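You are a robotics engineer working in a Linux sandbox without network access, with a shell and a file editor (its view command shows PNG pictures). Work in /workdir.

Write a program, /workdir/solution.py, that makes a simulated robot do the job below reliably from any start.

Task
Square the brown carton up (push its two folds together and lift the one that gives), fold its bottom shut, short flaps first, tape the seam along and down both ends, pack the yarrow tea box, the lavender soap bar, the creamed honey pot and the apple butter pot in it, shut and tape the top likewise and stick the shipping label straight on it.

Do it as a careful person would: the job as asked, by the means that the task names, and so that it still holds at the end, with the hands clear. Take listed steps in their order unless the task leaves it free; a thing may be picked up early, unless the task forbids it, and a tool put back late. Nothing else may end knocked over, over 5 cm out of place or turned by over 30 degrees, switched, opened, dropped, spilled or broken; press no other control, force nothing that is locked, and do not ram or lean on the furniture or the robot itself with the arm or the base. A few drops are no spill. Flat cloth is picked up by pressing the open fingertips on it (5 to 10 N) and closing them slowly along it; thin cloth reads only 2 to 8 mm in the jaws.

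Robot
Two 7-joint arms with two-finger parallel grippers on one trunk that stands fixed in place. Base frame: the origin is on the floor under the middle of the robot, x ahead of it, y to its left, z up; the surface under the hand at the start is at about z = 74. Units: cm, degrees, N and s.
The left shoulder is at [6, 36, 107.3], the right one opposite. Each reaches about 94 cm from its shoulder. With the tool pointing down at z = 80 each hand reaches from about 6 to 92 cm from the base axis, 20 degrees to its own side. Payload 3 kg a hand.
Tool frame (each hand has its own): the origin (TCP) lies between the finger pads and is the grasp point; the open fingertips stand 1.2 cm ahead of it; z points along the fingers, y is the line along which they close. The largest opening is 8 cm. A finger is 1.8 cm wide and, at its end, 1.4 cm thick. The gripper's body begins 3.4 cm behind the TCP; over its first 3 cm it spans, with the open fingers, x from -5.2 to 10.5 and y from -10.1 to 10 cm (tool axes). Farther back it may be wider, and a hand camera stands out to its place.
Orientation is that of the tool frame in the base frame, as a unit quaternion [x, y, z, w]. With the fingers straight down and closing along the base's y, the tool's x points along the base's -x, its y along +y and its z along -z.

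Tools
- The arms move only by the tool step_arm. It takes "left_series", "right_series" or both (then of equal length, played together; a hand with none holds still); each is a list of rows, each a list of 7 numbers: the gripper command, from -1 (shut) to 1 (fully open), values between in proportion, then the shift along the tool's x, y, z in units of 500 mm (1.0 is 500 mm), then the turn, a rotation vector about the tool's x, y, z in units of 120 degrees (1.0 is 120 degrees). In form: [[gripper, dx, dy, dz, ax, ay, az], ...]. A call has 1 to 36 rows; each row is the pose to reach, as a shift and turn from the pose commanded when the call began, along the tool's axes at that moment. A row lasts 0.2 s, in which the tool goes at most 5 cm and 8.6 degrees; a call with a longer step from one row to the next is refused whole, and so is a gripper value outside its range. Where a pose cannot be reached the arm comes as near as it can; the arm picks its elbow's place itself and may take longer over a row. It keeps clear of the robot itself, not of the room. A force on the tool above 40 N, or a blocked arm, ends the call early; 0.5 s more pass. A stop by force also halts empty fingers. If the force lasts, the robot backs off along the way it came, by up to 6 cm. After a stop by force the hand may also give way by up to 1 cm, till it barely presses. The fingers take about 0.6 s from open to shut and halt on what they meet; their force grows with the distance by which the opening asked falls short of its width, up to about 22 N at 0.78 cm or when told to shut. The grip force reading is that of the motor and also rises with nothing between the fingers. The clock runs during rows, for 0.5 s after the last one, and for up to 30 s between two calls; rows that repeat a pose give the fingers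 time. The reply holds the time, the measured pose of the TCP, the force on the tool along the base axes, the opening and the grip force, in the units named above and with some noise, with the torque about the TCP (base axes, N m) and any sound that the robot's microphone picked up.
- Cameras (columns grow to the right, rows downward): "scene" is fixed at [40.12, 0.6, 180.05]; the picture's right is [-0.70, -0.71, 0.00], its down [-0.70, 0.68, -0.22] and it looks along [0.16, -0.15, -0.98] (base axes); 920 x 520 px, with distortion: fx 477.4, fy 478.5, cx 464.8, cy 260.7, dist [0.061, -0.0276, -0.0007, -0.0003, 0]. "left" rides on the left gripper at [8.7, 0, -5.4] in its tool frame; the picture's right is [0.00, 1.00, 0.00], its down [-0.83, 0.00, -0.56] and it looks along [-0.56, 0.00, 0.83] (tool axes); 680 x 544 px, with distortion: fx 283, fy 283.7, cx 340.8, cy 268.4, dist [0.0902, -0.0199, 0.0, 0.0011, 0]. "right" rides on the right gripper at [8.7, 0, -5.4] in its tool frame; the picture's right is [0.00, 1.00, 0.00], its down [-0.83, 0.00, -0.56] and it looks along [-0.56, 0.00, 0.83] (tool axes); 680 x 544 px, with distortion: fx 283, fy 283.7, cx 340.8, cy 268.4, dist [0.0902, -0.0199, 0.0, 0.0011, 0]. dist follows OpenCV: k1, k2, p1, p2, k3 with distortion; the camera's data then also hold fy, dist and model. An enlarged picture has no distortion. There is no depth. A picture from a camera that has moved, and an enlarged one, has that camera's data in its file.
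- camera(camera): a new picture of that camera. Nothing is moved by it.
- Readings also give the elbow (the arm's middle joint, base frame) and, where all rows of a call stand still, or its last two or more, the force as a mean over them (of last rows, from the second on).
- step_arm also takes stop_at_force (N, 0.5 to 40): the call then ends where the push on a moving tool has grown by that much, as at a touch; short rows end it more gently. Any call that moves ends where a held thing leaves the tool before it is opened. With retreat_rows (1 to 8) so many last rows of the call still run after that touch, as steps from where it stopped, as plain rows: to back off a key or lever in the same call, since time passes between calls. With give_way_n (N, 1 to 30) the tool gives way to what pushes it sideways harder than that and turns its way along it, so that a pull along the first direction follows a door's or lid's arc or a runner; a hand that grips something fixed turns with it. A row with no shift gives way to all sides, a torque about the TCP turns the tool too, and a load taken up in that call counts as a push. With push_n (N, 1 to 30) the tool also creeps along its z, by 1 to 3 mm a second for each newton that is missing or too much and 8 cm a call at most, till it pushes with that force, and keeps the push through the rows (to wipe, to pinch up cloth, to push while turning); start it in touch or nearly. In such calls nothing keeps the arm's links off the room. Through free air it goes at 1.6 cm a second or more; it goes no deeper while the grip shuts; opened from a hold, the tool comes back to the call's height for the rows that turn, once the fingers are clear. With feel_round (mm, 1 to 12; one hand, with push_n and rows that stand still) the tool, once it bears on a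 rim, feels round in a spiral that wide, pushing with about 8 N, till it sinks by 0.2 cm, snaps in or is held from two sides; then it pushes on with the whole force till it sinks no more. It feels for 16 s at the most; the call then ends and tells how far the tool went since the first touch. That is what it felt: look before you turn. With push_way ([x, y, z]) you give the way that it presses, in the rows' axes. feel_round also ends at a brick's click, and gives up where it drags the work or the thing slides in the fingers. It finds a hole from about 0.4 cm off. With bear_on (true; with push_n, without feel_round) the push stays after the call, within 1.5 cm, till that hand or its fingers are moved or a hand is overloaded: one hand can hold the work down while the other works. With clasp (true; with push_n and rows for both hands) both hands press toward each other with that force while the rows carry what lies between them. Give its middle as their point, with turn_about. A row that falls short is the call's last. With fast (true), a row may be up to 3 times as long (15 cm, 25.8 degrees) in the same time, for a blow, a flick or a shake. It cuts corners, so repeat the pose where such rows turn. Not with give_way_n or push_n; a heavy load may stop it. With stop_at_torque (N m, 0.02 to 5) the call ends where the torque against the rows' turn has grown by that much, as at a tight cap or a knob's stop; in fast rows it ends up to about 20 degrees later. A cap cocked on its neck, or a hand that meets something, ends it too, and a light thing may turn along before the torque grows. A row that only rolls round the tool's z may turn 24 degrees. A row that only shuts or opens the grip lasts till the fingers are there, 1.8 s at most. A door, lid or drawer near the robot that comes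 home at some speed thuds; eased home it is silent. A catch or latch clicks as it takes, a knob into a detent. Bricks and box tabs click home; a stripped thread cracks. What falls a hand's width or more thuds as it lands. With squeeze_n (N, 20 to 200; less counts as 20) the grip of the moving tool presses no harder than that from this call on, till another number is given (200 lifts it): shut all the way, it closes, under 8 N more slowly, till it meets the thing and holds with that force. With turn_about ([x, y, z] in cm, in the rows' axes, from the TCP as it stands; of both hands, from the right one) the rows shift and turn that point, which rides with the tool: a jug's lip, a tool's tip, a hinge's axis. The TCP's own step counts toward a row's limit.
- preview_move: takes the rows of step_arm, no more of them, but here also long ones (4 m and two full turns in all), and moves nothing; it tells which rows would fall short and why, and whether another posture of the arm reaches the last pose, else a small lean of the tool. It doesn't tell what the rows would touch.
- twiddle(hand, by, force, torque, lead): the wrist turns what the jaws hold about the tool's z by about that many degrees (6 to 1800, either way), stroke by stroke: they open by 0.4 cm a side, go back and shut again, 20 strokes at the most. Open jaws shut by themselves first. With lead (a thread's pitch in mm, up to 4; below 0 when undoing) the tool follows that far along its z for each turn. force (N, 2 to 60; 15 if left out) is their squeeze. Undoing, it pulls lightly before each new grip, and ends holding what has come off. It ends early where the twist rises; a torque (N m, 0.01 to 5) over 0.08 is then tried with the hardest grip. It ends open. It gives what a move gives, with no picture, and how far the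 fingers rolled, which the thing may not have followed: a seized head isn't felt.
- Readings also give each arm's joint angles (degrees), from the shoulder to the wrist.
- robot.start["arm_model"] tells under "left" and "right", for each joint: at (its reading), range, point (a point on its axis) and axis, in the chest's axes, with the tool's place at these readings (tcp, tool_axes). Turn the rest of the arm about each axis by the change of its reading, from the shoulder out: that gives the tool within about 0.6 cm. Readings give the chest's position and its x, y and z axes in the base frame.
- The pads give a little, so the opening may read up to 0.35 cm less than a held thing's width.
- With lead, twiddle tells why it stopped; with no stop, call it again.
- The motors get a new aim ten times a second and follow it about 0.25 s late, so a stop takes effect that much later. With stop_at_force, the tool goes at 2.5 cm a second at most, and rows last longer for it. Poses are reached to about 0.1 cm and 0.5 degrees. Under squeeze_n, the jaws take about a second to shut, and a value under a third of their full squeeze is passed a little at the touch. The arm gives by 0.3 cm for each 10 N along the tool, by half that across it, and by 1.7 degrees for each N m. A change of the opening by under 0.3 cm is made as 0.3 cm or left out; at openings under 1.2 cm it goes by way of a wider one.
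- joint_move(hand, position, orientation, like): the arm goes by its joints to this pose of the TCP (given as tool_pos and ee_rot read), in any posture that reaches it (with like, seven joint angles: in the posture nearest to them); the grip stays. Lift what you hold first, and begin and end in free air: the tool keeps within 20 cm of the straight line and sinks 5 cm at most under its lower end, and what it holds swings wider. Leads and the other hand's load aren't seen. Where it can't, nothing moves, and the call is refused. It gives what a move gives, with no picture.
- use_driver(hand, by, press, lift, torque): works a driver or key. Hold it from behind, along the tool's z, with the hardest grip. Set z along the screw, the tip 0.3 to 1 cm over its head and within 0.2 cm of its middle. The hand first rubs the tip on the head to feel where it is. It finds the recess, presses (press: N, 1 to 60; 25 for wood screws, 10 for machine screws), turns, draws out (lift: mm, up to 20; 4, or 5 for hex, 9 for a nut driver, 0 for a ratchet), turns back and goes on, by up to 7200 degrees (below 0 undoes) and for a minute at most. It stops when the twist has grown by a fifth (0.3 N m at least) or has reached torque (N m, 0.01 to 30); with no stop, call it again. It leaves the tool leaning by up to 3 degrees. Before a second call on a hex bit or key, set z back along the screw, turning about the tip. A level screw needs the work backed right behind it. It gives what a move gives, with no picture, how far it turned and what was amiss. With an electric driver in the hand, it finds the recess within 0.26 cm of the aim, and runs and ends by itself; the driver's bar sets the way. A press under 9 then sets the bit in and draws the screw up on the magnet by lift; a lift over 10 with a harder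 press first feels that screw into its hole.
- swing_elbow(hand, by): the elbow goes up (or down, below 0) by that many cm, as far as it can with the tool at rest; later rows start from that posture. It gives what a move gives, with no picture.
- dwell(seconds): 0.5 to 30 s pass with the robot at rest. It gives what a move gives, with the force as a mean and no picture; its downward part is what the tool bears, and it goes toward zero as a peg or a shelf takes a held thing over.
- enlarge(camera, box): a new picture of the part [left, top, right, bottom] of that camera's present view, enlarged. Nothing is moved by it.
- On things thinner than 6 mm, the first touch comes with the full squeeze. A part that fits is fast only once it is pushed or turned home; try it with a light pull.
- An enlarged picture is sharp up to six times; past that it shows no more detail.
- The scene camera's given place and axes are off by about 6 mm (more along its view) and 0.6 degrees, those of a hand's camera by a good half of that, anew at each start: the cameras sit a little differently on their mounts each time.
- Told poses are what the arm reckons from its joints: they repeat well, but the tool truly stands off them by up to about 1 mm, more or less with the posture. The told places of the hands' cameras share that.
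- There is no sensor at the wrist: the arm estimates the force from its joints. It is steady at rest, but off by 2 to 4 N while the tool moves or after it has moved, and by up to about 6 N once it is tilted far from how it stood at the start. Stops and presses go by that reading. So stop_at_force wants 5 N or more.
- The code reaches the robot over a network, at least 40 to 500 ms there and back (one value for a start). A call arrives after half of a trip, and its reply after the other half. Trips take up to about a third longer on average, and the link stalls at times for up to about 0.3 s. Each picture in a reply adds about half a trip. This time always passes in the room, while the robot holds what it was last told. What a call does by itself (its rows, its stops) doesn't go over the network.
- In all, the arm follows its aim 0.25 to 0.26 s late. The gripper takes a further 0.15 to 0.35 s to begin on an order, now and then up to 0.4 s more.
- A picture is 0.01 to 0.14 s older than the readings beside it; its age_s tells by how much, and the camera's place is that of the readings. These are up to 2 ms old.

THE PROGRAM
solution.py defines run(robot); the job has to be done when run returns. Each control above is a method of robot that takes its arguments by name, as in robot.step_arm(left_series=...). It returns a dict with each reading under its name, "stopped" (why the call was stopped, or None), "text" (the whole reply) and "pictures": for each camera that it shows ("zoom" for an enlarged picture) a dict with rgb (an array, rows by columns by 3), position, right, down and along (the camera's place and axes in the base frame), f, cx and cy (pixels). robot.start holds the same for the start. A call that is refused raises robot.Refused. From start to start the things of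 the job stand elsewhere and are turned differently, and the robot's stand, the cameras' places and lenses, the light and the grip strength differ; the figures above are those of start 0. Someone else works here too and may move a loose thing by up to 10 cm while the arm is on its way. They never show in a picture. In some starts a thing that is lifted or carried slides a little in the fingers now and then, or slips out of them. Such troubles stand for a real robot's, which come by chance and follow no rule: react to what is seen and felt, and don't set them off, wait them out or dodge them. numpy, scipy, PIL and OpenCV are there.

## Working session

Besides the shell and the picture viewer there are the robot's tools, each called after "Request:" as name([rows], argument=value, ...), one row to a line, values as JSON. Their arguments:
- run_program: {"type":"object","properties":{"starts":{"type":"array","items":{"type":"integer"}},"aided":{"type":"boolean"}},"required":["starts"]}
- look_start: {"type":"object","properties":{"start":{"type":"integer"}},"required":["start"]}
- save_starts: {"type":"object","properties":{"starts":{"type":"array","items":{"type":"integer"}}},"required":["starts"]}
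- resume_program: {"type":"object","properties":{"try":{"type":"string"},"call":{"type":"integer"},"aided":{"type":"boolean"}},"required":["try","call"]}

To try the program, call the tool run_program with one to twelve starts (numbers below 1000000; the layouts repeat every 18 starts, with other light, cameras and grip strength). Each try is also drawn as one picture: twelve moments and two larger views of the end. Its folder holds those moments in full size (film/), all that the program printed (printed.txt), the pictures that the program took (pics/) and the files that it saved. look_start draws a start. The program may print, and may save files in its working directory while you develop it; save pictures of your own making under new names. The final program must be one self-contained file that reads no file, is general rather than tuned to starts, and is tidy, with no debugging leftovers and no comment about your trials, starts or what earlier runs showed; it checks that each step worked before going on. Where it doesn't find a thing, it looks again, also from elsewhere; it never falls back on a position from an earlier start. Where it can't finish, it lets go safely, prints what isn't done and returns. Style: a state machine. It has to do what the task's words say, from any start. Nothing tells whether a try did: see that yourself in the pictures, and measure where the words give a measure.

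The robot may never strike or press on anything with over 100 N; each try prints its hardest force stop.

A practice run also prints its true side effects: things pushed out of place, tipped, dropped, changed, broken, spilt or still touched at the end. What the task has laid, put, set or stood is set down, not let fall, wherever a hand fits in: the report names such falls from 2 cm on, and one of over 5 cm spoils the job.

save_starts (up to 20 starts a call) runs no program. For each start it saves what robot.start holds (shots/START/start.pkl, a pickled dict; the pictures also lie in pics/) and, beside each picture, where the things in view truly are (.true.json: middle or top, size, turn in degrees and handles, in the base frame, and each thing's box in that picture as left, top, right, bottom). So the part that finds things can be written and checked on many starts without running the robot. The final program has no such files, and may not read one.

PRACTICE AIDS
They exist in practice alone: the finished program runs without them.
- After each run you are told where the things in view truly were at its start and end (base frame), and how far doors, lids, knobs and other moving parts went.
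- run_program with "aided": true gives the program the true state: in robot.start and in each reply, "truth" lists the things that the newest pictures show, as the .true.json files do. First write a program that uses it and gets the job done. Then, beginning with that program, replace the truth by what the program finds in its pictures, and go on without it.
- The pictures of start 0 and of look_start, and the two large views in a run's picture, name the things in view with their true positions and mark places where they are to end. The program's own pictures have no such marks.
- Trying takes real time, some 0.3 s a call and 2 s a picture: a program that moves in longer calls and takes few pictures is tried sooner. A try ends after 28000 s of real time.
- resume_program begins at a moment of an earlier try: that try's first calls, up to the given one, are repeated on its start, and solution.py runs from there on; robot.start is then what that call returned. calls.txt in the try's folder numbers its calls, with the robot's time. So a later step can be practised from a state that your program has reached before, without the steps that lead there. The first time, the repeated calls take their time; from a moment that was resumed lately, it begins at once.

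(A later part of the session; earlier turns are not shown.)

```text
truly, at the end (base frame, cm): brown carton middle [45.9, -19.5, 79.2], turned 51.0 degrees; yarrow tea box middle [50.5, -22.8, 76.2], turned 141.0 degrees; brown carton inside top [52.6, -25.0, 74.8], turned 51.0 degrees; lavender soap bar middle [50.0, -22.7, 79.3], turned -39.0 degrees; creamed honey pot middle [45.8, -6.2, 76.0], turned 95.0 degrees; apple butter pot middle [48.6, 22.9, 76.0], turned -52.0 degrees; shipping label middle [71.8, 8.6, 81.5], turned -74.0 degrees; brown carton left top flap middle [45.0, -34.4, 88.2], turned to -0.0 degrees (shut 90.0, open 0.0); brown carton back top flap middle [62.7, -32.9, 85.7], turned to -71.1 degrees (shut 90.0, open 0.0); red tape gun middle [60.4, -64.5, 76.9], turned 10.0 degrees; brown carton left wall middle [45.0, -34.4, 79.2], turned to 89.3 degrees (shut 90.0, open 0.0); brown carton back wall middle [59.5, -30.3, 79.2], turned to 90.7 degrees (shut 90.0, open 0.0); label feeder middle [72.3, 6.4, 77.7], turned -66.0 degrees; brown carton right top flap middle [60.3, -15.4, 88.2], turned to -0.0 degrees (shut 90.0, open 0.0); brown carton left bottom flap middle [47.7, -31.0, 74.6], turned to 89.9 degrees (shut 90.0, open 0.0)
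truly, parts that move: brown carton front bottom flap turns from 90 (shut) to 0 (open) degrees: 0 at the start, -119.2 to 90.3 on the way, 90.2 at the end; brown carton left bottom flap turns from 90 (shut) to 0 (open) degrees: 0 at the start, 0 to 147.9 on the way, 89.9 at the end; brown carton back bottom flap turns from 90 (shut) to 0 (open) degrees: 0 at the start, -122.7 to 90.3 on the way, 90 at the end; brown carton left wall turns from 90 (shut) to 0 (open) degrees: 2 at the start, 2 to 135 on the way, 89.3 at the end; brown carton back wall turns from 90 (shut) to 0 (open) degrees: 178 at the start, 45 to 178 on the way, 90.7 at the end; brown carton left top flap turns from 90 (shut) to 0 (open) degrees: 0 at the start, 0 to 0 on the way, -0 at the end; brown carton front top flap turns from 90 (shut) to 0 (open) degrees: 0 at the start, -122.3 to 1.3 on the way, -71.9 at the end; brown carton back top flap turns from 90 (shut) to 0 (open) degrees: 0 at the start, -121.1 to 1.5 on the way, -71.1 at the end
square: the arm stopped: stopped in row 27 (left hand): the force on the tool passed its limit at 40 N (the readings are from after the stop); the commanded pose is now the measured one
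pack: the creamed honey pot has moved
pack: the creamed honey pot is in the way
make_room: the carton is in the way
pack: the creamed honey pot is in the way
make_room: the carton is in the way
pack: the creamed honey pot is in the way
make_room: the carton is in the way
pack: the creamed honey pot is in the way
make_room: the carton is in the way
pack: the creamed honey pot is in the way
make_room: the carton is in the way
Not done: packing the creamed honey pot
Not done: packing the apple butter pot
Not done: shutting and taping its top
Not done: sticking the label on straight

start 1012: the program ran to its end; ended at 929 s after 363 calls; force stops 0; side effects: none; picture: runs/071_start1012/film.png
truly, at the start (base frame, cm): brown carton middle [51.6, -9.9, 74.2], turned -91.0 degrees; yarrow tea box middle [56.6, 12.9, 75.8], turned -37.0 degrees; brown carton inside top [47.1, -9.8, 82.8], turned -91.0 degrees; lavender soap bar middle [57.4, 29.9, 75.3], turned -162.0 degrees; creamed honey pot middle [68.4, 10.4, 76.0], turned -148.0 degrees; apple butter pot middle [43.2, 13.6, 76.0], turned -96.0 degrees; shipping label middle [72.2, 26.2, 81.5], turned -112.0 degrees; brown carton front top flap middle [60.9, -10.1, 74.2], turned to 0.0 degrees (shut 90.0, open 0.0); brown carton back top flap middle [60.5, -27.1, 75.2], turned to 0.0 degrees (shut 90.0, open 0.0); brown carton left top flap middle [60.6, -6.6, 74.9], turned to 0.0 degrees (shut 90.0, open 0.0); carton leaflet middle [82.0, -25.4, 87.3], turned -105.0 degrees; brown carton back wall middle [51.1, -26.9, 75.2], turned to 178.0 degrees (shut 90.0, open 0.0); brown carton right top flap middle [60.0, -30.6, 74.5], turned to -0.0 degrees (shut 90.0, open 0.0); brown carton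 left wall middle [51.6, -6.4, 74.9], turned to 2.0 degrees (shut 90.0, open 0.0); brown carton right wall middle [51.0, -30.4, 74.5], turned to 2.0 degrees (shut 90.0, open 0.0); brown carton front bottom flap middle [42.2, -9.6, 74.2], turned to 0.0 degrees (shut 90.0, open 0.0)
truly, at the end (base frame, cm): brown carton middle [49.2, -9.3, 79.2], turned 22.0 degrees; shipping label middle [52.0, -12.6, 84.5], turned -67.0 degrees; red tape gun middle [60.4, -59.6, 76.9], turned 10.0 degrees; label feeder middle [74.7, 25.2, 77.7], turned -112.0 degrees; brown carton back top flap middle [54.6, -21.1, 84.3], turned to 90.0 degrees (shut 90.0, open 0.0); brown carton back wall middle [56.3, -25.1, 79.2], turned to 91.6 degrees (shut 90.0, open 0.0); brown carton left top flap middle [45.4, -20.1, 83.9], turned to 90.6 degrees (shut 90.0, open 0.0); brown carton front top flap middle [50.9, -13.3, 84.3], turned to 90.3 degrees (shut 90.0, open 0.0)
truly, parts that move: brown carton front top flap turns from 90 (shut) to 0 (open) degrees: 0 at the start, -121.1 to 90.3 on the way, 90.3 at the end; brown carton back top flap turns from 90 (shut) to 0 (open) degrees: 0 at the start, -120.4 to 90.3 on the way, 90 at the end; brown carton left top flap turns from 90 (shut) to 0 (open) degrees: 0 at the start, -1.2 to 149.9 on the way, 90.6 at the end; brown carton back wall turns from 90 (shut) to 0 (open) degrees: 178 at the start, 45 to 178 on the way, 91.6 at the end; brown carton right top flap turns from 90 (shut) to 0 (open) degrees: -0 at the start, -0 to 149.6 on the way, 90.4 at the end; brown carton left wall turns from 90 (shut) to 0 (open) degrees: 2 at the start, 2 to 135 on the way, 88.4 at the end; brown carton right wall turns from 90 (shut) to 0 (open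) degrees: 2 at the start, 2 to 135 on the way, 88.4 at the end; brown carton front bottom flap turns from 90 (shut) to 0 (open) degrees: 0 at the start, -119.9 to 90.4 on the way, 90 at the end
tape: the right arm does not reach
tape: the arms have no room

start 1013: the program ran to its end; ended at 420 s after 171 calls; force stops 0; side effects: none; picture: runs/071_start1013/film.png
truly, at the start (base frame, cm): brown carton middle [71.5, -13.3, 74.2], turned -92.0 degrees; yarrow tea box middle [65.4, 6.7, 75.8], turned -138.0 degrees; brown carton inside top [67.0, -13.1, 82.8], turned -92.0 degrees; lavender soap bar middle [77.8, 8.4, 75.3], turned 158.0 degrees; creamed honey pot middle [59.5, 16.3, 76.0], turned 4.0 degrees; apple butter pot middle [67.4, 19.2, 76.0], turned -19.0 degrees; shipping label middle [89.0, 8.6, 81.5], turned -98.0 degrees; brown carton back bottom flap middle [61.4, -29.9, 75.2], turned to 0.0 degrees (shut 90.0, open 0.0); brown carton right bottom flap middle [61.7, -33.4, 74.5], turned to -0.0 degrees (shut 90.0, open 0.0); brown carton front bottom flap middle [62.1, -12.9, 74.2], turned to 0.0 degrees (shut 90.0, open 0.0); brown carton left bottom flap middle [62.7, -9.4, 74.9], turned to 0.0 degrees (shut 90.0, open 0.0); brown carton back wall middle [70.8, -30.3, 75.2], turned to 178.0 degrees (shut 90.0, open 0.0); brown carton left wall middle [71.6, -9.8, 74.9], turned to 2.0 degrees (shut 90.0, open 0.0); brown carton back top flap middle [80.2, -30.7, 75.2], turned to 0.0 degrees (shut 90.0, open 0.0)
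truly, at the end (base frame, cm): brown carton middle [54.6, -14.3, 87.6], turned -120.0 degrees; yarrow tea box middle [65.4, 6.7, 75.8], turned -138.0 degrees; brown carton inside top [62.1, -18.6, 92.1], turned -120.0 degrees; lavender soap bar middle [77.8, 8.4, 75.3], turned 158.0 degrees; creamed honey pot middle [59.5, 16.3, 76.0], turned 4.0 degrees; apple butter pot middle [67.4, 19.2, 76.0], turned -19.0 degrees; shipping label middle [89.0, 8.6, 81.5], turned -98.0 degrees; brown carton right bottom flap middle [56.1, -28.9, 96.6], turned to 0.1 degrees (shut 90.0, open 0.0); brown carton right wall middle [56.1, -28.9, 87.6], turned to 92.1 degrees (shut 90.0, open 0.0); brown carton left bottom flap middle [68.4, -7.8, 96.6], turned to -0.0 degrees (shut 90.0, open 0.0); brown carton front bottom flap middle [51.1, -12.3, 94.4], turned to -66.7 degrees (shut 90.0, open 0.0); brown carton back bottom flap middle [73.4, -24.5, 94.0], turned to -72.2 degrees (shut 90.0, open 0.0); brown carton left wall middle [68.4, -7.8, 87.6], turned to 92.1 degrees (shut 90.0, open 0.0); brown carton right top flap middle [56.1, -28.9, 78.7], turned to 0.0 degrees (shut 90.0, open 0.0); brown carton back wall middle [69.9, -22.4, 87.6], turned to 87.9 degrees (shut 90.0, open 0.0); red tape gun middle [75.4, -64.6, 76.9], turned 10.0 degrees
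truly, parts that move: brown carton back bottom flap turns from 90 (shut) to 0 (open) degrees: 0 at the start, -122.9 to 0 on the way, -72.2 at the end; brown carton right bottom flap turns from 90 (shut) to 0 (open) degrees: -0 at the start, -0 to 0.1 on the way, 0.1 at the end; brown carton front bottom flap turns from 90 (shut) to 0 (open) degrees: 0 at the start, -113.9 to 0.2 on the way, -66.7 at the end; brown carton left bottom flap turns from 90 (shut) to 0 (open) degrees: 0 at the start, 0 to 0 on the way, -0 at the end; brown carton back wall turns from 90 (shut) to 0 (open) degrees: 178 at the start, 45 to 178 on the way, 87.9 at the end; brown carton left wall turns from 90 (shut) to 0 (open) degrees: 2 at the start, 2 to 135 on the way, 92.1 at the end; brown carton back top flap turns from 90 (shut) to 0 (open) degrees: 0 at the start, -0.2 to 3 on the way, 2 at the end; brown carton right wall turns from 90 (shut) to 0 (open) degrees: 2 at the start, 2 to 135 on the way, 92.1 at the end
fold_short: the left arm does not reach
fold_short: the left arm does not reach
fold_short: the left arm does not reach
fold_short: the left arm does not reach
fold_short: the left arm does not reach
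fold_short: the left arm does not reach
Not done: shutting and taping its bottom
Not done: packing the yarrow tea box
Not done: packing the lavender soap bar
Not done: packing the creamed honey pot
Not done: packing the apple butter pot
Not done: shutting and taping its top
Not done: sticking the label on straight

start 1014: the program ran to its end; ended at 932 s after 356 calls; force stops 0; side effects: none; picture: runs/071_start1014/film.png
truly, at the start (base frame, cm): brown carton middle [58.3, -18.2, 74.2], turned -88.0 degrees; yarrow tea box middle [65.7, 0.2, 75.8], turned -20.0 degrees; brown carton inside top [53.9, -18.3, 82.8], turned -88.0 degrees; lavender soap bar middle [66.4, 20.6, 75.3], turned -129.0 degrees; creamed honey pot middle [61.4, 10.1, 76.0], turned 30.0 degrees; apple butter pot middle [51.2, 17.3, 76.0], turned -129.0 degrees; shipping label middle [81.3, 8.0, 81.5], turned -96.0 degrees; brown carton back wall middle [59.0, -35.1, 75.2], turned to 178.0 degrees (shut 90.0, open 0.0); brown carton back bottom flap middle [49.7, -35.5, 75.2], turned to 0.0 degrees (shut 90.0, open 0.0); brown carton back top flap middle [68.4, -34.7, 75.2], turned to 0.0 degrees (shut 90.0, open 0.0); brown carton front bottom flap middle [49.0, -18.5, 74.2], turned to 0.0 degrees (shut 90.0, open 0.0); brown carton left bottom flap middle [49.2, -15.0, 74.9], turned to 0.0 degrees (shut 90.0, open 0.0); brown carton left wall middle [58.2, -14.7, 74.9], turned to 2.0 degrees (shut 90.0, open 0.0); label feeder middle [83.8, 7.7, 77.7], turned -96.0 degrees; brown carton front top flap middle [67.7, -17.8, 74.2], turned to 0.0 degrees (shut 90.0, open 0.0); brown carton left top flap middle [67.2, -14.3, 74.9], turned to 0.0 degrees (shut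 90.0, open 0.0)
truly, at the end (base frame, cm): brown carton middle [58.2, -11.8, 79.2], turned 21.0 degrees; shipping label middle [60.7, -15.4, 84.5], turned -69.0 degrees; brown carton back top flap middle [63.1, -23.9, 84.3], turned to 90.1 degrees (shut 90.0, open 0.0); brown carton left top flap middle [54.1, -22.6, 83.9], turned to 90.0 degrees (shut 90.0, open 0.0); brown carton back wall middle [64.7, -27.9, 79.2], turned to 90.9 degrees (shut 90.0, open 0.0); brown carton left wall middle [50.1, -24.3, 79.2], turned to 89.1 degrees (shut 90.0, open 0.0); red tape gun middle [70.3, -69.6, 76.9], turned 10.0 degrees
truly, parts that move: brown carton back wall turns from 90 (shut) to 0 (open) degrees: 178 at the start, 45 to 178 on the way, 90.9 at the end; brown carton back bottom flap turns from 90 (shut) to 0 (open) degrees: 0 at the start, -122.1 to 90.3 on the way, 90 at the end; brown carton back top flap turns from 90 (shut) to 0 (open) degrees: 0 at the start, -125.5 to 90.3 on the way, 90.1 at the end; brown carton front bottom flap turns from 90 (shut) to 0 (open) degrees: 0 at the start, -119.5 to 90.3 on the way, 90 at the end; brown carton left bottom flap turns from 90 (shut) to 0 (open) degrees: 0 at the start, 0 to 148.3 on the way, 89.7 at the end; brown carton left wall turns from 90 (shut) to 0 (open) degrees: 2 at the start, 2 to 135 on the way, 89.1 at the end; brown carton front top flap turns from 90 (shut) to 0 (open) degrees: 0 at the start, -118.5 to 90.3 on the way, 90.2 at the end; brown carton left top flap turns from 90 (shut) to 0 (open) degrees: 0 at the start, -1.4 to 149 on the way, 90 at the end

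start 1020: the program ran to its end; ended at 1040 s after 409 calls; force stops 0; side effects: none; picture: runs/071_start1020/film.png
truly, at the start (base frame, cm): brown carton middle [56.0, -21.5, 74.2], turned -90.0 degrees; yarrow tea box middle [61.5, -0.4, 75.8], turned 109.0 degrees; brown carton inside top [51.5, -21.5, 82.8], turned -90.0 degrees; lavender soap bar middle [62.2, 11.8, 75.3], turned 166.0 degrees; creamed honey pot middle [52.1, 19.8, 76.0], turned 59.0 degrees; apple butter pot middle [44.7, 0.2, 76.0], turned -135.0 degrees; shipping label middle [73.0, 8.0, 81.5], turned -90.0 degrees; brown carton back wall middle [56.0, -38.5, 75.2], turned to 178.0 degrees (shut 90.0, open 0.0); brown carton back top flap middle [65.4, -38.5, 75.2], turned to 0.0 degrees (shut 90.0, open 0.0); label feeder middle [75.6, 8.0, 77.7], turned -90.0 degrees; brown carton front top flap middle [65.4, -21.5, 74.2], turned to 0.0 degrees (shut 90.0, open 0.0); brown carton left wall middle [56.0, -18.0, 74.9], turned to 2.0 degrees (shut 90.0, open 0.0); brown carton left top flap middle [65.0, -18.0, 74.9], turned to 0.0 degrees (shut 90.0, open 0.0); brown carton back bottom flap middle [46.6, -38.5, 75.2], turned to 0.0 degrees (shut 90.0, open 0.0); brown carton front bottom flap middle [46.6, -21.5, 74.2], turned to 0.0 degrees (shut 90.0, open 0.0); brown carton left bottom flap middle [47.0, -18.0, 74.9], turned to 0.0 degrees (shut 90.0, open 0.0)
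truly, at the end (base frame, cm): brown carton middle [52.1, -15.7, 79.2], turned 21.0 degrees; shipping label middle [54.3, -19.7, 84.5], turned -70.0 degrees; brown carton back top flap middle [57.0, -27.9, 84.3], turned to 90.1 degrees (shut 90.0, open 0.0); brown carton left top flap middle [47.9, -26.5, 83.8], turned to 91.6 degrees (shut 90.0, open 0.0); brown carton back wall middle [58.5, -31.9, 79.2], turned to 91.1 degrees (shut 90.0, open 0.0); red tape gun middle [60.2, -69.6, 76.9], turned 10.0 degrees; brown carton left wall middle [43.9, -28.1, 79.2], turned to 88.9 degrees (shut 90.0, open 0.0); brown carton front top flap middle [53.6, -19.8, 84.3], turned to 90.3 degrees (shut 90.0, open 0.0); label feeder middle [75.6, 8.0, 77.7], turned -90.0 degrees; brown carton right top flap middle [62.7, -21.1, 83.9], turned to 90.5 degrees (shut 90.0, open 0.0)
truly, parts that move: brown carton back wall turns from 90 (shut) to 0 (open) degrees: 178 at the start, 45 to 178 on the way, 91.1 at the end; brown carton back top flap turns from 90 (shut) to 0 (open) degrees: 0 at the start, -124.3 to 90.3 on the way, 90.1 at the end; brown carton front top flap turns from 90 (shut) to 0 (open) degrees: 0 at the start, -116 to 90.4 on the way, 90.3 at the end; brown carton left wall turns from 90 (shut) to 0 (open) degrees: 2 at the start, 2 to 135 on the way, 88.9 at the end; brown carton left top flap turns from 90 (shut) to 0 (open) degrees: 0 at the start, 0 to 151.4 on the way, 91.6 at the end; brown carton back bottom flap turns from 90 (shut) to 0 (open) degrees: 0 at the start, -120.9 to 90.3 on the way, 90 at the end; brown carton front bottom flap turns from 90 (shut) to 0 (open) degrees: 0 at the start, -121.1 to 90.4 on the way, 90 at the end; brown carton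 left bottom flap turns from 90 (shut) to 0 (open) degrees: 0 at the start, 0 to 149.1 on the way, 89.7 at the end
pack: the fingers missed their hold

start 1021: the program ran to its end; ended at 1039 s after 411 calls; force stops 1, the hardest at 40 N; side effects: none; picture: runs/071_start1021/film.png
truly, at the start (base frame, cm): brown carton middle [59.0, -11.0, 74.2], turned -104.0 degrees; yarrow tea box middle [61.0, 12.0, 75.8], turned 104.0 degrees; brown carton inside top [54.6, -10.0, 82.8], turned -104.0 degrees; lavender soap bar middle [61.5, 25.7, 75.3], turned 85.0 degrees; creamed honey pot middle [46.9, 29.4, 76.0], turned 174.0 degrees; apple butter pot middle [47.5, 10.1, 76.0], turned 73.0 degrees; shipping label middle [73.0, 18.0, 81.5], turned -90.0 degrees; brown carton left wall middle [59.8, -7.6, 74.9], turned to 2.0 degrees (shut 90.0, open 0.0); brown carton front bottom flap middle [49.8, -8.8, 74.2], turned to 0.0 degrees (shut 90.0, open 0.0); brown carton left bottom flap middle [51.0, -5.5, 74.9], turned to 0.0 degrees (shut 90.0, open 0.0); brown carton back wall middle [55.0, -27.5, 75.2], turned to 178.0 degrees (shut 90.0, open 0.0); brown carton back bottom flap middle [45.9, -25.4, 75.2], turned to 0.0 degrees (shut 90.0, open 0.0); brown carton left top flap middle [68.5, -9.7, 74.9], turned to 0.0 degrees (shut 90.0, open 0.0); brown carton front top flap middle [68.1, -13.2, 74.2], turned to 0.0 degrees (shut 90.0, open 0.0); brown carton back top flap middle [64.1, -29.7, 75.2], turned to 0.0 degrees (shut 90.0, open 0.0); label feeder middle [75.6, 18.0, 77.7], turned -90.0 degrees
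truly, at the end (base frame, cm): brown carton middle [53.5, -13.2, 79.2], turned 22.0 degrees; shipping label middle [55.8, -17.0, 84.5], turned -68.0 degrees; red tape gun middle [60.2, -59.6, 76.9], turned 10.0 degrees; brown carton back top flap middle [58.6, -25.2, 84.3], turned to 90.2 degrees (shut 90.0, open 0.0); brown carton left top flap middle [49.5, -24.1, 83.8], turned to 91.3 degrees (shut 90.0, open 0.0); brown carton back wall middle [60.2, -29.2, 79.2], turned to 90.9 degrees (shut 90.0, open 0.0); label feeder middle [75.6, 18.0, 77.7], turned -90.0 degrees; brown carton left wall middle [45.6, -25.8, 79.2], turned to 89.1 degrees (shut 90.0, open 0.0)
truly, parts that move: brown carton left wall turns from 90 (shut) to 0 (open) degrees: 2 at the start, 2 to 135 on the way, 89.1 at the end; brown carton front bottom flap turns from 90 (shut) to 0 (open) degrees: 0 at the start, -119.5 to 90.3 on the way, 90 at the end; brown carton left bottom flap turns from 90 (shut) to 0 (open) degrees: 0 at the start, 0 to 149.3 on the way, 89.7 at the end; brown carton back wall turns from 90 (shut) to 0 (open) degrees: 178 at the start, 45 to 178 on the way, 90.9 at the end; brown carton back bottom flap turns from 90 (shut) to 0 (open) degrees: 0 at the start, -120.6 to 90.3 on the way, 90 at the end; brown carton left top flap turns from 90 (shut) to 0 (open) degrees: 0 at the start, -0.6 to 151.1 on the way, 91.3 at the end; brown carton front top flap turns from 90 (shut) to 0 (open) degrees: 0 at the start, -121.3 to 90.3 on the way, 90.3 at the end; brown carton back top flap turns from 90 (shut) to 0 (open) degrees: 0 at the start, -119.7 to 90.3 on the way, 90.2 at the end
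square: the arm stopped: stopped in row 31 (left hand): the force on the tool passed its limit at 40 N (the readings are from after the stop); the commanded pose is now the measured one
stand: the yarrow tea box is in the way

start 1022: the program ran to its end; ended at 1487 s after 596 calls; force stops 1, the hardest at 47 N; side effects: none; picture: runs/071_start1022/film.png
truly, at the start (base frame, cm): brown carton middle [66.5, -24.7, 74.2], turned -113.0 degrees; yarrow tea box middle [66.2, -2.2, 75.8], turned 39.0 degrees; brown carton inside top [62.4, -23.0, 82.8], turned -113.0 degrees; lavender soap bar middle [78.9, -4.4, 75.3], turned 75.0 degrees; creamed honey pot middle [56.4, 10.9, 76.0], turned -156.0 degrees; apple butter pot middle [53.2, 0.8, 76.0], turned 40.0 degrees; shipping label middle [75.8, 11.6, 81.5], turned -83.0 degrees; label feeder middle [78.4, 11.9, 77.7], turned -83.0 degrees; brown carton back wall middle [59.9, -40.4, 75.2], turned to 178.0 degrees (shut 90.0, open 0.0); brown carton back bottom flap middle [51.3, -36.7, 75.2], turned to 0.0 degrees (shut 90.0, open 0.0); brown carton back top flap middle [68.6, -44.0, 75.2], turned to 0.0 degrees (shut 90.0, open 0.0); brown carton front bottom flap middle [57.8, -21.1, 74.2], turned to 0.0 degrees (shut 90.0, open 0.0); brown carton left wall middle [67.8, -21.4, 74.9], turned to 2.0 degrees (shut 90.0, open 0.0); brown carton left bottom flap middle [59.5, -18.0, 74.9], turned to 0.0 degrees (shut 90.0, open 0.0); brown carton front top flap middle [75.1, -28.3, 74.2], turned to 0.0 degrees (shut 90.0, open 0.0); brown carton left top flap middle [76.1, -24.9, 74.9], turned to 0.0 degrees (shut 90.0, open 0.0)
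truly, at the end (base frame, cm): brown carton middle [53.4, -16.0, 79.2], turned 21.0 degrees; shipping label middle [75.8, 11.6, 81.5], turned -83.0 degrees; red tape gun middle [56.4, -29.7, 93.2], turned 139.0 degrees; brown carton back top flap middle [58.3, -28.1, 84.3], turned to 90.0 degrees (shut 90.0, open 0.0); brown carton left top flap middle [49.3, -26.8, 83.8], turned to 91.3 degrees (shut 90.0, open 0.0); brown carton back wall middle [59.9, -32.1, 79.2], turned to 90.9 degrees (shut 90.0, open 0.0); brown carton left wall middle [45.3, -28.5, 79.2], turned to 89.1 degrees (shut 90.0, open 0.0); brown carton front top flap middle [54.9, -20.0, 84.3], turned to 90.3 degrees (shut 90.0, open 0.0); brown carton right top flap middle [64.0, -21.2, 83.8], turned to 91.3 degrees (shut 90.0, open 0.0); label feeder middle [78.4, 11.9, 77.7], turned -83.0 degrees
truly, parts that move: brown carton back wall turns from 90 (shut) to 0 (open) degrees: 178 at the start, 45 to 178 on the way, 90.9 at the end; brown carton back bottom flap turns from 90 (shut) to 0 (open) degrees: 0 at the start, -120.6 to 90.3 on the way, 90 at the end; brown carton back top flap turns from 90 (shut) to 0 (open) degrees: 0 at the start, -118.2 to 90.3 on the way, 90 at the end; brown carton front bottom flap turns from 90 (shut) to 0 (open) degrees: 0 at the start, -121.2 to 90.3 on the way, 90 at the end; brown carton left wall turns from 90 (shut) to 0 (open) degrees: 2 at the start, 2 to 135 on the way, 89.1 at the end; brown carton left bottom flap turns from 90 (shut) to 0 (open) degrees: 0 at the start, 0 to 147.5 on the way, 89.7 at the end; brown carton front top flap turns from 90 (shut) to 0 (open) degrees: 0 at the start, -122.4 to 90.4 on the way, 90.3 at the end; brown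 carton left top flap turns from 90 (shut) to 0 (open) degrees: 0 at the start, 0 to 150.3 on the way, 91.3 at the end
pack: a thing has slipped out of the fingers
pack: a thing has slipped out of the fingers
tape: the hand meets nothing
recover: the arm stopped: stopped in row 21 (right hand): the force on the tool passed its limit at 47 N (the readings are from after the stop); the commanded pose is now the measured one
tape: the tape gun is not in sight
tape: the tape gun is not in sight
tape: the tape gun is not in sight
tape: the tape gun is not in sight
tape: the tape gun is not in sight
Not done: shutting and taping its top
Not done: sticking the label on straight

start 1023: the program ran to its end; ended at 725 s after 356 calls; force stops 0; side effects: none; picture: runs/071_start1023/film.png
truly, at the start (base frame, cm): brown carton middle [64.6, -17.6, 74.2], turned -88.0 degrees; yarrow tea box middle [78.6, -0.3, 75.8], turned 59.0 degrees; brown carton inside top [60.2, -17.7, 82.8], turned -88.0 degrees; lavender soap bar middle [89.5, -5.1, 75.3], turned 96.0 degrees; creamed honey pot middle [68.7, 6.1, 76.0], turned 107.0 degrees; apple butter pot middle [63.6, 22.1, 76.0], turned -81.0 degrees; shipping label middle [84.3, 13.4, 81.5], turned -76.0 degrees; brown carton back bottom flap middle [55.8, -34.8, 75.2], turned to 0.0 degrees (shut 90.0, open 0.0); brown carton front bottom flap middle [55.2, -17.9, 74.2], turned to 0.0 degrees (shut 90.0, open 0.0); brown carton back wall middle [65.2, -34.5, 75.2], turned to 178.0 degrees (shut 90.0, open 0.0); brown carton left bottom flap middle [55.5, -14.3, 74.9], turned to 0.0 degrees (shut 90.0, open 0.0); label feeder middle [86.9, 14.0, 77.7], turned -76.0 degrees; brown carton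 left wall middle [64.5, -14.0, 74.9], turned to 2.0 degrees (shut 90.0, open 0.0); brown carton back top flap middle [74.5, -34.2, 75.2], turned to 0.0 degrees (shut 90.0, open 0.0); brown carton front top flap middle [74.0, -17.3, 74.2], turned to 0.0 degrees (shut 90.0, open 0.0); brown carton left top flap middle [73.5, -13.8, 74.9], turned to 0.0 degrees (shut 90.0, open 0.0)
truly, at the end (base frame, cm): brown carton middle [64.2, -17.8, 74.2], turned -87.0 degrees; yarrow tea box middle [77.3, 4.5, 75.8], turned 70.0 degrees; brown carton inside top [59.8, -18.1, 82.8], turned -87.0 degrees; lavender soap bar middle [89.5, -5.1, 75.3], turned 96.0 degrees; creamed honey pot middle [68.7, 6.1, 76.0], turned 107.0 degrees; apple butter pot middle [63.6, 22.1, 76.0], turned -81.0 degrees; shipping label middle [84.3, 13.4, 81.5], turned -76.0 degrees; brown carton right bottom flap middle [56.3, -38.8, 74.5], turned to -0.0 degrees (shut 90.0, open 0.0); brown carton back bottom flap middle [55.7, -35.3, 75.2], turned to 0.0 degrees (shut 90.0, open 0.0); brown carton right wall middle [65.3, -38.3, 74.5], turned to 2.0 degrees (shut 90.0, open 0.0); brown carton back wall middle [65.1, -34.8, 75.2], turned to 178.0 degrees (shut 90.0, open 0.0)
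truly, parts that move: brown carton back bottom flap turns from 90 (shut) to 0 (open) degrees: 0 at the start, 0 to 0 on the way, 0 at the end; brown carton front bottom flap turns from 90 (shut) to 0 (open) degrees: 0 at the start, 0 to 0 on the way, 0 at the end; brown carton back wall turns from 90 (shut) to 0 (open) degrees: 178 at the start, 178 to 178 on the way, 178 at the end; brown carton left bottom flap turns from 90 (shut) to 0 (open) degrees: 0 at the start, 0 to 0 on the way, 0 at the end; brown carton left wall turns from 90 (shut) to 0 (open) degrees: 2 at the start, 2 to 2 on the way, 2 at the end; brown carton back top flap turns from 90 (shut) to 0 (open) degrees: 0 at the start, 0 to 0 on the way, 0 at the end; brown carton front top flap turns from 90 (shut) to 0 (open) degrees: 0 at the start, 0 to 0 on the way, 0 at the end; brown carton left top flap turns from 90 (shut) to 0 (open) degrees: 0 at the start, 0 to 0 on the way, 0 at the end
make_room: the yarrow tea box is in the way
make_room: a thing has slipped out of the fingers
recover: a move was refused: it found no way there; nothing moved
recover: a move was refused: it found no way there; nothing moved
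recover: a move was refused: it found no way there; nothing moved
recover: a move was refused: it found no way there; nothing moved
recover: a move was refused: it found no way there; nothing moved
recover: a move was refused: it found no way there; nothing moved
recover: a move was refused: it found no way there; nothing moved
recover: a move was refused: it found no way there; nothing moved
recover: a move was refused: it found no way there; nothing moved
recover: a move was refused: it found no way there; nothing moved
recover: a move was refused: it found no way there; nothing moved
recover: a move was refused: it found no way there; nothing moved
recover: a move was refused: it found no way there; nothing moved
recover: a move was refused: it found no way there; nothing moved
recover: a move was refused: it found no way there; nothing moved
recover: a move was refused: it found no way there; nothing moved
recover: a move was refused: it found no way there; nothing moved
recover: a move was refused: it found no way there; nothing moved
recover: a move was refused: it found no way there; nothing moved
recover: a move was refused: it found no way there; nothing moved
recover: a move was refused: it found no way there; nothing moved
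recover: a move was refused: it found no way there; nothing moved
recover: a move was refused: it found no way there; nothing moved
recover: a move was refused: it found no way there; nothing moved
Not done: squaring the carton up
Not done: shutting and taping its bottom
Not done: packing the yarrow tea box
Not done: packing the lavender soap bar
Not done: packing the creamed honey pot
Not done: packing the apple butter pot
Not done: shutting and taping its top
Not done: sticking the label on straight

start 1024: the program ran to its end; ended at 984 s after 377 calls; force stops 0; side effects: none; picture: runs/071_start1024/film.png
truly, at the start (base frame, cm): brown carton middle [55.4, -15.6, 74.2], turned -78.0 degrees; yarrow tea box middle [63.7, 15.7, 75.8], turned 102.0 degrees; brown carton inside top [51.0, -16.5, 82.8], turned -78.0 degrees; lavender soap bar middle [54.1, 30.2, 75.3], turned 110.0 degrees; creamed honey pot middle [52.0, 15.5, 76.0], turned 108.0 degrees; apple butter pot middle [47.5, 5.2, 76.0], turned -79.0 degrees; shipping label middle [83.3, 17.6, 81.5], turned -61.0 degrees; brown carton back wall middle [58.8, -32.3, 75.2], turned to 178.0 degrees (shut 90.0, open 0.0); brown carton back top flap middle [68.0, -30.3, 75.2], turned to 0.0 degrees (shut 90.0, open 0.0); brown carton left wall middle [54.7, -12.2, 74.9], turned to 2.0 degrees (shut 90.0, open 0.0); brown carton front top flap middle [64.6, -13.7, 74.2], turned to 0.0 degrees (shut 90.0, open 0.0); brown carton back bottom flap middle [49.7, -34.2, 75.2], turned to 0.0 degrees (shut 90.0, open 0.0); label feeder middle [85.6, 18.8, 77.7], turned -61.0 degrees; brown carton left top flap middle [63.5, -10.3, 74.9], turned to 0.0 degrees (shut 90.0, open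 0.0); brown carton front bottom flap middle [46.2, -17.5, 74.2], turned to 0.0 degrees (shut 90.0, open 0.0); brown carton left bottom flap middle [45.8, -14.0, 74.9], turned to 0.0 degrees (shut 90.0, open 0.0)
truly, at the end (base frame, cm): brown carton middle [53.0, -15.9, 79.2], turned 21.0 degrees; shipping label middle [55.1, -19.7, 84.5], turned -69.0 degrees; brown carton back top flap middle [58.0, -27.9, 84.3], turned to 90.2 degrees (shut 90.0, open 0.0); brown carton left top flap middle [49.0, -26.7, 83.8], turned to 91.7 degrees (shut 90.0, open 0.0); red tape gun middle [65.3, -59.6, 76.9], turned 10.0 degrees; brown carton back wall middle [59.6, -32.0, 79.2], turned to 90.9 degrees (shut 90.0, open 0.0); brown carton left wall middle [45.0, -28.4, 79.2], turned to 89.1 degrees (shut 90.0, open 0.0); brown carton front top flap middle [54.6, -19.9, 84.3], turned to 90.3 degrees (shut 90.0, open 0.0); brown carton right top flap middle [63.7, -21.1, 83.9], turned to 90.5 degrees (shut 90.0, open 0.0)
truly, parts that move: brown carton back wall turns from 90 (shut) to 0 (open) degrees: 178 at the start, 45 to 178 on the way, 90.9 at the end; brown carton back top flap turns from 90 (shut) to 0 (open) degrees: 0 at the start, -126.6 to 90.3 on the way, 90.2 at the end; brown carton left wall turns from 90 (shut) to 0 (open) degrees: 2 at the start, 2 to 135 on the way, 89.1 at the end; brown carton front top flap turns from 90 (shut) to 0 (open) degrees: 0 at the start, -117.9 to 90.4 on the way, 90.3 at the end; brown carton back bottom flap turns from 90 (shut) to 0 (open) degrees: 0 at the start, -121.2 to 90.4 on the way, 90 at the end; brown carton left top flap turns from 90 (shut) to 0 (open) degrees: 0 at the start, 0 to 151.7 on the way, 91.7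 at the end; brown carton front bottom flap turns from 90 (shut) to 0 (open) degrees: 0 at the start, -120.7 to 90.4 on the way, 90 at the end; brown carton left bottom flap turns from 90 (shut) to 0 (open) degrees: 0 at the start, 0 to 146.7 on the way, 89.7 at the end
pack: the fingers missed their hold
```

```bash
cd /workdir; ls runs/071_start1023 | head; cat src/4_arms.py
```

```text
calls.txt
film
film.png
pics
printed.txt
solution.py
# ---------------------------------------------------------------------------------------------- arms

TIP = np.array([0, 0, 1.2])
OPEN, SHUT = 8.0, 0.0

# Balls (x, y, z, radius) in the tool's frame that cover the gripper's body and camera, and the link behind it.
HAND_BALLS = np.array([(0, y, -5.3, 1.9) for y in np.linspace(-8.3, 8.3, 9)]
                      + [(0, y, -8.0, 3.0) for y in np.linspace(-7, 7, 5)]
                      + [(-3.6, 0, -6.5, 2.2), (9.3, 0, -6.8, 2.1), (5.5, 0, -8.2, 1.8)]
                      + [(0, 0, -13, 4.6), (0, 0, -17.5, 5.0), (0, 0, -22, 5.0)])
LINK_RADII = np.array([8, 7, 6.5, 6.5, 6.5, 6.5, 6.5, 6.5, 6, 6, 6, 6.5, 6, 6])


def hand_balls(opening, load=()):
    fingers = [(0, side * (opening / 2 + out), z, radius)
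               for side in (1, -1) for out, z, radius in ((0.7, 0.3, 0.9), (1.0, -1.2, 1.1), (1.4, -2.6, 1.4))]
    return np.vstack([HAND_BALLS, fingers, *load])


def carried(balls, p, R):
    """Balls of the tool's frame in the base frame, for each of the poses."""
    centres = p[..., None, :] + balls[:, :3] @ np.swapaxes(R, -1, -2)
    return np.concatenate([centres, np.broadcast_to(balls[:, 3:], centres.shape[:-1] + (1,))], -1)


def room(balls, blocks):
    """The least gap between each set of balls and the blocks."""
    gaps = [(block.distance(balls[..., :3]) - balls[..., 3]).min(-1) for block in blocks]
    return np.min(gaps, 0) if gaps else np.full(balls.shape[:-2], 99.0)


def gap(one, two):
    """The least gap between sets of balls."""
    a, b = one[..., :3], two[..., :3]
    square = (a * a).sum(-1)[..., :, None] + (b * b).sum(-1)[..., None, :] - 2 * a @ np.swapaxes(b, -1, -2)
    return (np.sqrt(np.maximum(square, 0)) - one[..., :, None, 3] - two[..., None, :, 3]).min((-1, -2))


class Arm:
    """The kinematics of one arm. Postures are joint angles in radians, and come in batches."""
    NATURAL = np.radians([0, 15, 0, 110, 0, 55, -45])
    STRETCHED = np.radians(40)

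    def __init__(self, model, chest, chest_axes):
        self.at = np.radians(model["at"])
        self.low, self.high = np.radians(model["range"]).T
        self.low[3] = max(self.low[3], self.STRETCHED)
        self.points = np.array(model["point"]) @ chest_axes + chest
        self.axes = unit(np.array(model["axis"]) @ chest_axes)
        self.tool = Pose(np.array(model["tcp"]) @ chest_axes + chest, (np.array(model["tool_axes"]) @ chest_axes).T)
        self.cross = np.array([np.cross(np.eye(3), axis) for axis in self.axes])

    def forward(self, q):
        """The tool's place and axes, and a point on each joint's axis with that axis."""
        R, t = np.broadcast_to(np.eye(3), q.shape[:-1] + (3, 3)), 0
        points, axes = [], []
        for i, K in enumerate(self.cross):
            points.append(R @ self.points[i] + t)
            axes.append(R @ self.axes[i])
            angle = (q[..., i] - self.at[i])[..., None, None]
            R = R @ (np.eye(3) + np.sin(angle) * K + (1 - np.cos(angle)) * (K @ K))
            t = points[i] - R @ self.points[i]
        return R @ self.tool.p + t, R @ self.tool.R, np.stack(points, -2), np.stack(axes, -2)

    def pose(self, q):
        return Pose(*self.forward(q)[:2])

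    def solve(self, pose, q, rounds):
        """Moves each posture to the pose by the least turn of its joints, as the robot does; tells which got there."""
        for done in range(rounds + 1):
            p, R, points, axes = self.forward(q)
            miss = np.hstack([(pose.p - p) / 30, Rotation.from_matrix(pose.R @ np.swapaxes(R, 1, 2)).as_rotvec()])
            size = np.linalg.norm(miss, axis=1)
            if done == rounds or size.max() < 1e-3:
                return q, size < 4e-3
            lever = np.concatenate([np.cross(axes, p[:, None] - points) / 30, axes], 2)
            damped = np.swapaxes(lever, 1, 2) @ lever + 1e-3 * np.eye(6)
            change = (lever @ np.linalg.solve(damped, miss[..., None]))[..., 0]
            change *= np.minimum(1, 0.4 / (np.abs(change).max(1, keepdims=True) + 1e-9))
            q = np.clip(q + change, self.low + 0.04, self.high - 0.04)

    def postures(self, pose, now):
        """A spread of postures that reach the pose."""
        spread = np.random.default_rng(0).normal(size=(90, 7)) * [0.8, 0.4, 0.8, 0.3, 0.8, 0.6, 1.6]
        q, there = self.solve(pose, np.clip(np.vstack([now, self.NATURAL + spread]), self.low, self.high), 25)
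        distinct = []
        for posture in q[there]:
            if all(np.abs(posture - other).max() > 0.2 for other in distinct):
                distinct.append(posture)
        return np.reshape(distinct, (-1, 7))

    def follow(self, poses, q):
        """The courses of the postures that can follow the poses to the end."""
        course = q[:, None]
        for pose in poses:
            if len(course):
                q, there = self.solve(pose, course[:, -1], 5)
                course = np.concatenate([course, q[:, None]], 1)[there]
        return course[:, 1:]

    def margin(self, q):
        return np.degrees(np.minimum(q - self.low, self.high - q).min(-1))

    def balls(self, q, hand):
        """The balls that cover the arm's links, and those of the hand."""
        p, R, points, axes = self.forward(q)
        shoulder, upper, elbow, wrist = (points[..., i, :] for i in (0, 2, 3, 5))
        forearm = axes[..., 4, :] * np.sign((axes[..., 4, :] * (wrist - elbow)).sum(-1, keepdims=True))
        centres = np.stack([shoulder - 14 * Z, shoulder,
                            *(shoulder + share * (upper - shoulder) for share in (0.28, 0.55, 0.82)),
                            elbow - 4 * axes[..., 3, :], elbow + 4 * axes[..., 3, :],
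                            *(wrist - back * forearm for back in (30, 23, 16, 9, 2)),
                            wrist - 5 * axes[..., 5, :], wrist + 5 * axes[..., 5, :]], -2)
        links = np.concatenate([centres, np.broadcast_to(LINK_RADII[:, None], centres.shape[:-1] + (1,))], -1)
        return links, carried(hand, p, R)


@dataclass
class Leg:
    """A stretch of a move: the poses for each hand that takes part, the pace in cm a row, a wait at its end,
    the pace in degrees a row, and balls that cover what the right hand holds."""
    poses: dict
    step: float = 4.5
    wait: float = 0.0
    swing: float = 8.0
    load: tuple = ()


def both(poses_of, *pace):
    return Leg({hand: list(poses_of(hand)) for hand in HANDS}, *pace)


def rows_of(start, leg, step, swing):
    """The leg's poses, filled in so that the hands keep time with each other."""
    rows, last = {hand: [] for hand in leg.poses}, start
    for poses in zip(*leg.poses.values()):
        goal = dict(zip(leg.poses, poses))
        count = max(last[hand].rows_to(goal[hand], step, swing) for hand in goal)
        for hand in goal:
            rows[hand] += [last[hand].toward(goal[hand], (k + 1) / count) for k in range(count)]
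        last = goal
    return rows


def paths_of(legs, step):
    """The poses of the hands through all the legs; a hand waits where a leg leaves it out."""
    last = {hand: poses[0] for leg in legs[::-1] for hand, poses in leg.poses.items()}
    paths = {hand: [] for hand in last}
    for leg in legs:
        rows = rows_of(last, leg, step, 2.4 * step)
        for hand in paths:
            paths[hand] += rows.get(hand, [last[hand]] * len(next(iter(rows.values()))))
            last[hand] = paths[hand][-1]
    return paths


def swept(legs, opening):
    """The balls that cover the grippers and their loads all along the legs."""
    last, balls = {hand: poses[0] for leg in legs[::-1] for hand, poses in leg.poses.items()}, []
    for leg in legs:
        for hand, poses in rows_of(last, leg, 2.5, 6).items():
            last[hand] = poses[-1]
            own = hand_balls(opening, leg.load * (hand == RIGHT))
            balls.append(carried(own, *map(np.array, zip(*poses))).reshape(-1, 4))
    return np.vstack(balls)


class Plan(NamedTuple):
    cost: float
    postures: dict


class Rig:
    """Moves the arms and keeps them clear of each other and of the things in the room."""

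    def __init__(self, robot, things):
        self.robot, self.things, self.reading = robot, things, robot.start
        chest, axes = np.array(self.reading["chest position"]), np.array(self.reading["chest axes"])
        self.arms = {hand: Arm(self.reading["arm_model"][hand], chest, axes) for hand in HANDS}
        self.aim = {hand: self.pose(hand) for hand in HANDS}
        self.opening = {hand: OPEN for hand in HANDS}
        self.load, self.held = dict.fromkeys(HANDS, ()), {}
        self.sounds, self.trail = "", []

    def pose(self, hand):
        axes = Rotation.from_quat(self.reading[hand + "_ee_rot"]).as_matrix()
        return Pose(np.array(self.reading[hand + "_tool_pos"]), axes)

    def posture(self, hand):
        return np.radians(self.reading[hand + "_joint angles"])

    def force(self, hand):
        return np.array(self.reading[hand + "_ft_force"])

    def give(self, hand, point):
        """How far a point of the tool is pushed off its aim."""
        pose, aim = self.pose(hand), self.aim[hand]
        return pose.p - aim.p + (pose.R - aim.R) @ point

    def width(self, hand):
        return self.reading[hand + "_width"]

    def balls(self, hand, q=None):
        own = hand_balls(self.width(hand), self.load[hand])
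        return self.arms[hand].balls(self.posture(hand) if q is None else q, own)

    def things_with(self, carton):
        return {**self.things, CARTON: carton} if carton else self.things

    def blocks(self, carton=None):
        return [block for thing in self.things_with(carton).values() for block in thing.blocks()]

    # ---- planning

    def check(self, legs, opening, touching, carton=None):
        """Makes sure that the grippers meet nothing besides the things that they are meant to touch."""
        balls = swept(legs, opening)
        for name, thing in sorted(self.things_with(carton).items(), key=lambda entry: entry[0] in KINDS):
            if name not in touching and room(balls, thing.blocks()) < 0.15:
                raise Blocked(name, balls)

    def plan(self, legs, opening, touching, carton=None):
        """Picks the postures in which to begin the legs, with the carton as it is or as given.
        An arm that takes no part rests."""
        self.check(legs, opening, touching, carton)
        paths = paths_of(legs, 5)
        hands = list(paths)
        options, blocks = {}, self.blocks(carton)
        for hand in hands:
            arm, now = self.arms[hand], self.posture(hand)
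            courses = arm.follow(paths[hand], arm.postures(paths[hand][0], now))
            if not len(courses):
                raise Trouble(f"the {hand} arm does not reach")
            links, gripper = arm.balls(courses[:, ::2], hand_balls(opening, self.load[hand]))
            clear = room(links[..., 2:, :], blocks).min(1)
            cost = (self.crowding(clear) + np.maximum(0, 20 - arm.margin(courses).min(1)) ** 2 / 30
                    + 0.4 * np.linalg.norm(courses[:, 0] - now, axis=1)
                    + 0.4 * np.abs(np.diff(courses, axis=1)).max(2).sum(1))
            best = np.argsort(cost)[:14]
            options[hand] = courses[best, 0], np.concatenate([links, gripper], -2)[best], cost[best], clear[best]
        for hand in set(HANDS) - set(hands):
            rest = self.rest_posture(hand)
            options[hand] = [rest], np.concatenate(self.balls(hand, rest))[None, None], np.zeros(1), np.full(1, 99.0)
        (_, left, left_cost, left_clear), (_, right, right_cost, right_clear) = options[LEFT], options[RIGHT]
        apart = np.array([gap(one, right).min(1) for one in left])
        cost = left_cost[:, None] + right_cost + self.crowding(apart)
        i, j = np.unravel_index(cost.argmin(), cost.shape)
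        if min(apart[i, j], left_clear[i], right_clear[j]) < 0.3:
            raise Trouble("the arms have no room")
        return Plan(cost[i, j], {hand: options[hand][0][k] for hand, k in zip(HANDS, (i, j))})

    @staticmethod
    def crowding(clearance):
        return np.maximum(0, 6 - clearance) ** 2 / 2 + 100 * (clearance < 0.3)

    def route(self, hand, goal):
        """Postures that lead to the goal through free air, or None."""
        arm, now, blocks = self.arms[hand], self.posture(hand), self.blocks()
        other = np.concatenate(self.balls(OTHER[hand]))

        def clearance(q):
            links, gripper = self.balls(hand, q)
            return np.min([room(links[..., 2:, :], blocks), room(gripper, blocks),
                           gap(np.concatenate([links, gripper], -2), other), gap(gripper, links[..., :5, :])], 0)

        def raised(q):
            return arm.solve(arm.pose(q).raised(8), q[None], 10)[0][0]

        share = np.linspace(0, 1, 13)[:, None]
        wanted = min(3.0, *(clearance(np.array([now, goal])) - 0.3))
        noise = np.random.default_rng(0).normal(size=(60, 7)) * np.linspace(0.1, 0.7, 60)[:, None]
        middles = np.clip((now + goal) / 2 + noise, arm.low + 0.15, arm.high - 0.15)
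        routes = [[now, goal], [now, raised(now), raised(goal), goal]] + [[now, middle, goal] for middle in middles]
        routes += [[now, raised(now), middle, raised(goal), goal] for middle in middles]
        for route in routes:
            if clearance(np.vstack([a + share * (b - a) for a, b in zip(route, route[1:])])).min() >= wanted:
                return route
        return None

    # ---- moving

    def call(self, control, **arguments):
        try:
            self.reading = control(**arguments)
        except self.robot.Refused as refusal:
            raise Trouble(f"a move was refused: {refusal}")
        self.sounds += " ".join(line for line in self.reading["text"].splitlines() if "heard" in line)
        emptied = any(self.width(hand) < width - 0.8 for hand, width in self.held.items())
        if emptied or "left the tool" in str(self.reading["stopped"]):
            self.aim = {hand: self.pose(hand) for hand in HANDS}
            self.trail, self.load, self.held = [], dict.fromkeys(HANDS, ()), {}
            raise Lost("a thing has slipped out of the fingers")

    def play(self, rows, **options):
        """Plays the rows, and tells why they were stopped, if they were."""
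        for first in range(0, len(next(iter(rows.values()))), 36):
            part, series = {hand: [self.aim[hand]] + poses[first:first + 36] for hand, poses in rows.items()}, {}
            for hand, (aim, *poses) in part.items():
                series[hand + "_series"] = [np.r_[self.opening[hand] / 4 - 1, (pose.p - aim.p) @ aim.R / 50,
                                                  aim.turn_to(pose) / 120].tolist() for pose in poses]
            self.call(self.robot.step_arm, **series, **options)
            stopped = self.reading["stopped"] or ("out of reach" if "out of reach" in self.reading["text"] else None)
            self.aim.update({hand: self.pose(hand) if stopped else poses[-1] for hand, poses in part.items()})
            if stopped:
                off = [[self.aim[hand].rows_to(pose, 0.1, 0.5) for pose in poses] for hand, poses in part.items()]
                done = np.sum(off, 0).argmin()
                part = {hand: poses[:max(done, 1)] for hand, poses in part.items()}
            self.trail.append((part, dict(self.opening)))
            if stopped:
                return stopped
        return None

    def perform(self, *legs, **options):
        """Plays the legs, which are all for the same hands, in as few calls as their waits allow."""
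        rows, start = {}, dict(self.aim)
        for leg in legs:
            for hand, poses in rows_of(start, leg, leg.step, leg.swing).items():
                rows[hand] = rows.get(hand, []) + poses
                start[hand] = poses[-1]
            if leg.wait or leg is legs[-1]:
                stopped, rows = self.play(rows, **options), {}
                if stopped:
                    raise Trouble(f"the arm stopped: {stopped}")
            if leg.wait:
                self.call(self.robot.dwell, seconds=min(leg.wait, 30))

    def feel(self, leg, force):
        """Plays a leg until it ends or the hand meets this force; tells whether it did."""
        return self.play(rows_of(self.aim, leg, leg.step, leg.swing), stop_at_force=force) is not None

    def creep(self, hand, step, bears):
        """Moves the hand on step by step until `bears` says that it is enough, and gives the shift."""
        start = self.aim[hand].p
        for _ in range(10):
            if bears():
                return self.aim[hand].p - start
            self.perform(Leg({hand: [self.aim[hand].moved(step)] * 3}))
        raise Trouble("the hand meets nothing")

    def grip(self, openings, **options):
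        changed = {hand: opening for hand, opening in openings.items() if options or opening != self.opening[hand]}
        self.opening.update(changed)
        for hand in (hand for hand in changed if changed[hand] > SHUT):
            self.load[hand], _ = (), self.held.pop(hand, None)
        if changed:
            self.play({hand: [self.aim[hand]] * 4 for hand in changed}, **options)

    def back_out(self):
        """Takes the hands back the way they came, and lets go of things where they were taken."""
        try:
            for rows, openings in self.trail[::-1]:
                self.grip(openings)
                self.perform(Leg({hand: poses[::-1] for hand, poses in rows.items()}))
        finally:
            self.trail = []

    def come_free(self):
        """Backs out, sets down whatever a hand still holds, and opens the hands in free air."""
        self.back_out()
        for hand, width in dict(self.held).items():
            self.feel(Leg({hand: [self.aim[hand].raised(TABLE + 2 - self.aim[hand].p[2])]}, 0.5), 10)
            self.grip({hand: min(width + 2, OPEN)})
        for hand in HANDS:
            if room(self.balls(hand)[1], self.blocks()) < 3:
                self.play(rows_of(self.aim, Leg({hand: [self.aim[hand].raised(10)]}), 2, 8))
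        self.grip(dict.fromkeys(HANDS, OPEN))
        self.trail = []

    def swing(self, hand, route):
        """Follows a route by joint moves, in pieces so short that the tool neither strays nor sinks far in one."""
        arm = self.arms[hand]
        for start, end in zip(route, route[1:]):
            places = arm.forward(np.linspace(start, end, 9))[0]
            stray = np.linalg.norm(places - np.linspace(places[0], places[-1], 9), axis=1).max()
            if stray > 12 or places[:, 2].min() < min(places[[0, -1], 2]) - 2.5 or np.abs(end - start).max() > 2:
                self.swing(hand, [start, (start + end) / 2, end])
            elif np.abs(end - start).max() > 0.05:
                pose = arm.pose(end)
                self.call(self.robot.joint_move, hand=hand, position=pose.p.tolist(), like=np.degrees(end).tolist(),
                          orientation=Rotation.from_matrix(pose.R).as_quat().tolist())
                self.aim[hand] = self.pose(hand)
                if self.reading["stopped"]:
                    raise Trouble(f"the arm stopped: {self.reading['stopped']}")

    def natural(self, hand, pose):
        return self.arms[hand].solve(pose, Arm.NATURAL[None], 40)[0][0]

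    def rest_posture(self, hand):
        """High beside the work, with the camera on it."""
        pose = Pose(np.array([54, 36 * SIDE[hand] - 16, 113]), frame(-Z, x=-heading(-75 * SIDE[hand])))
        return self.natural(hand, pose)

    def rest(self):
        self.bring({hand: self.rest_posture(hand) for hand in HANDS})

    def begin(self, plan):
        self.bring(dict(plan.postures))

    def bring(self, goals):
        """Brings the arms into these postures; where they are in each other's way, one steps aside."""
        self.trail = []
        for _ in range(3):
            for hand in list(goals):
                fits = all(gap(np.concatenate(self.balls(hand, goals[hand])), np.concatenate(self.balls(other))) > 3
                           for other in goals if other != hand)
                route = self.route(hand, goals[hand]) if fits else None
                if route:
                    self.swing(hand, route)
                    del goals[hand]
            if not goals:
                return
            for hand in goals:
                self.swing(hand, self.route(hand, self.rest_posture(hand)) or [])
        raise Trouble("the arms find no free way")
```

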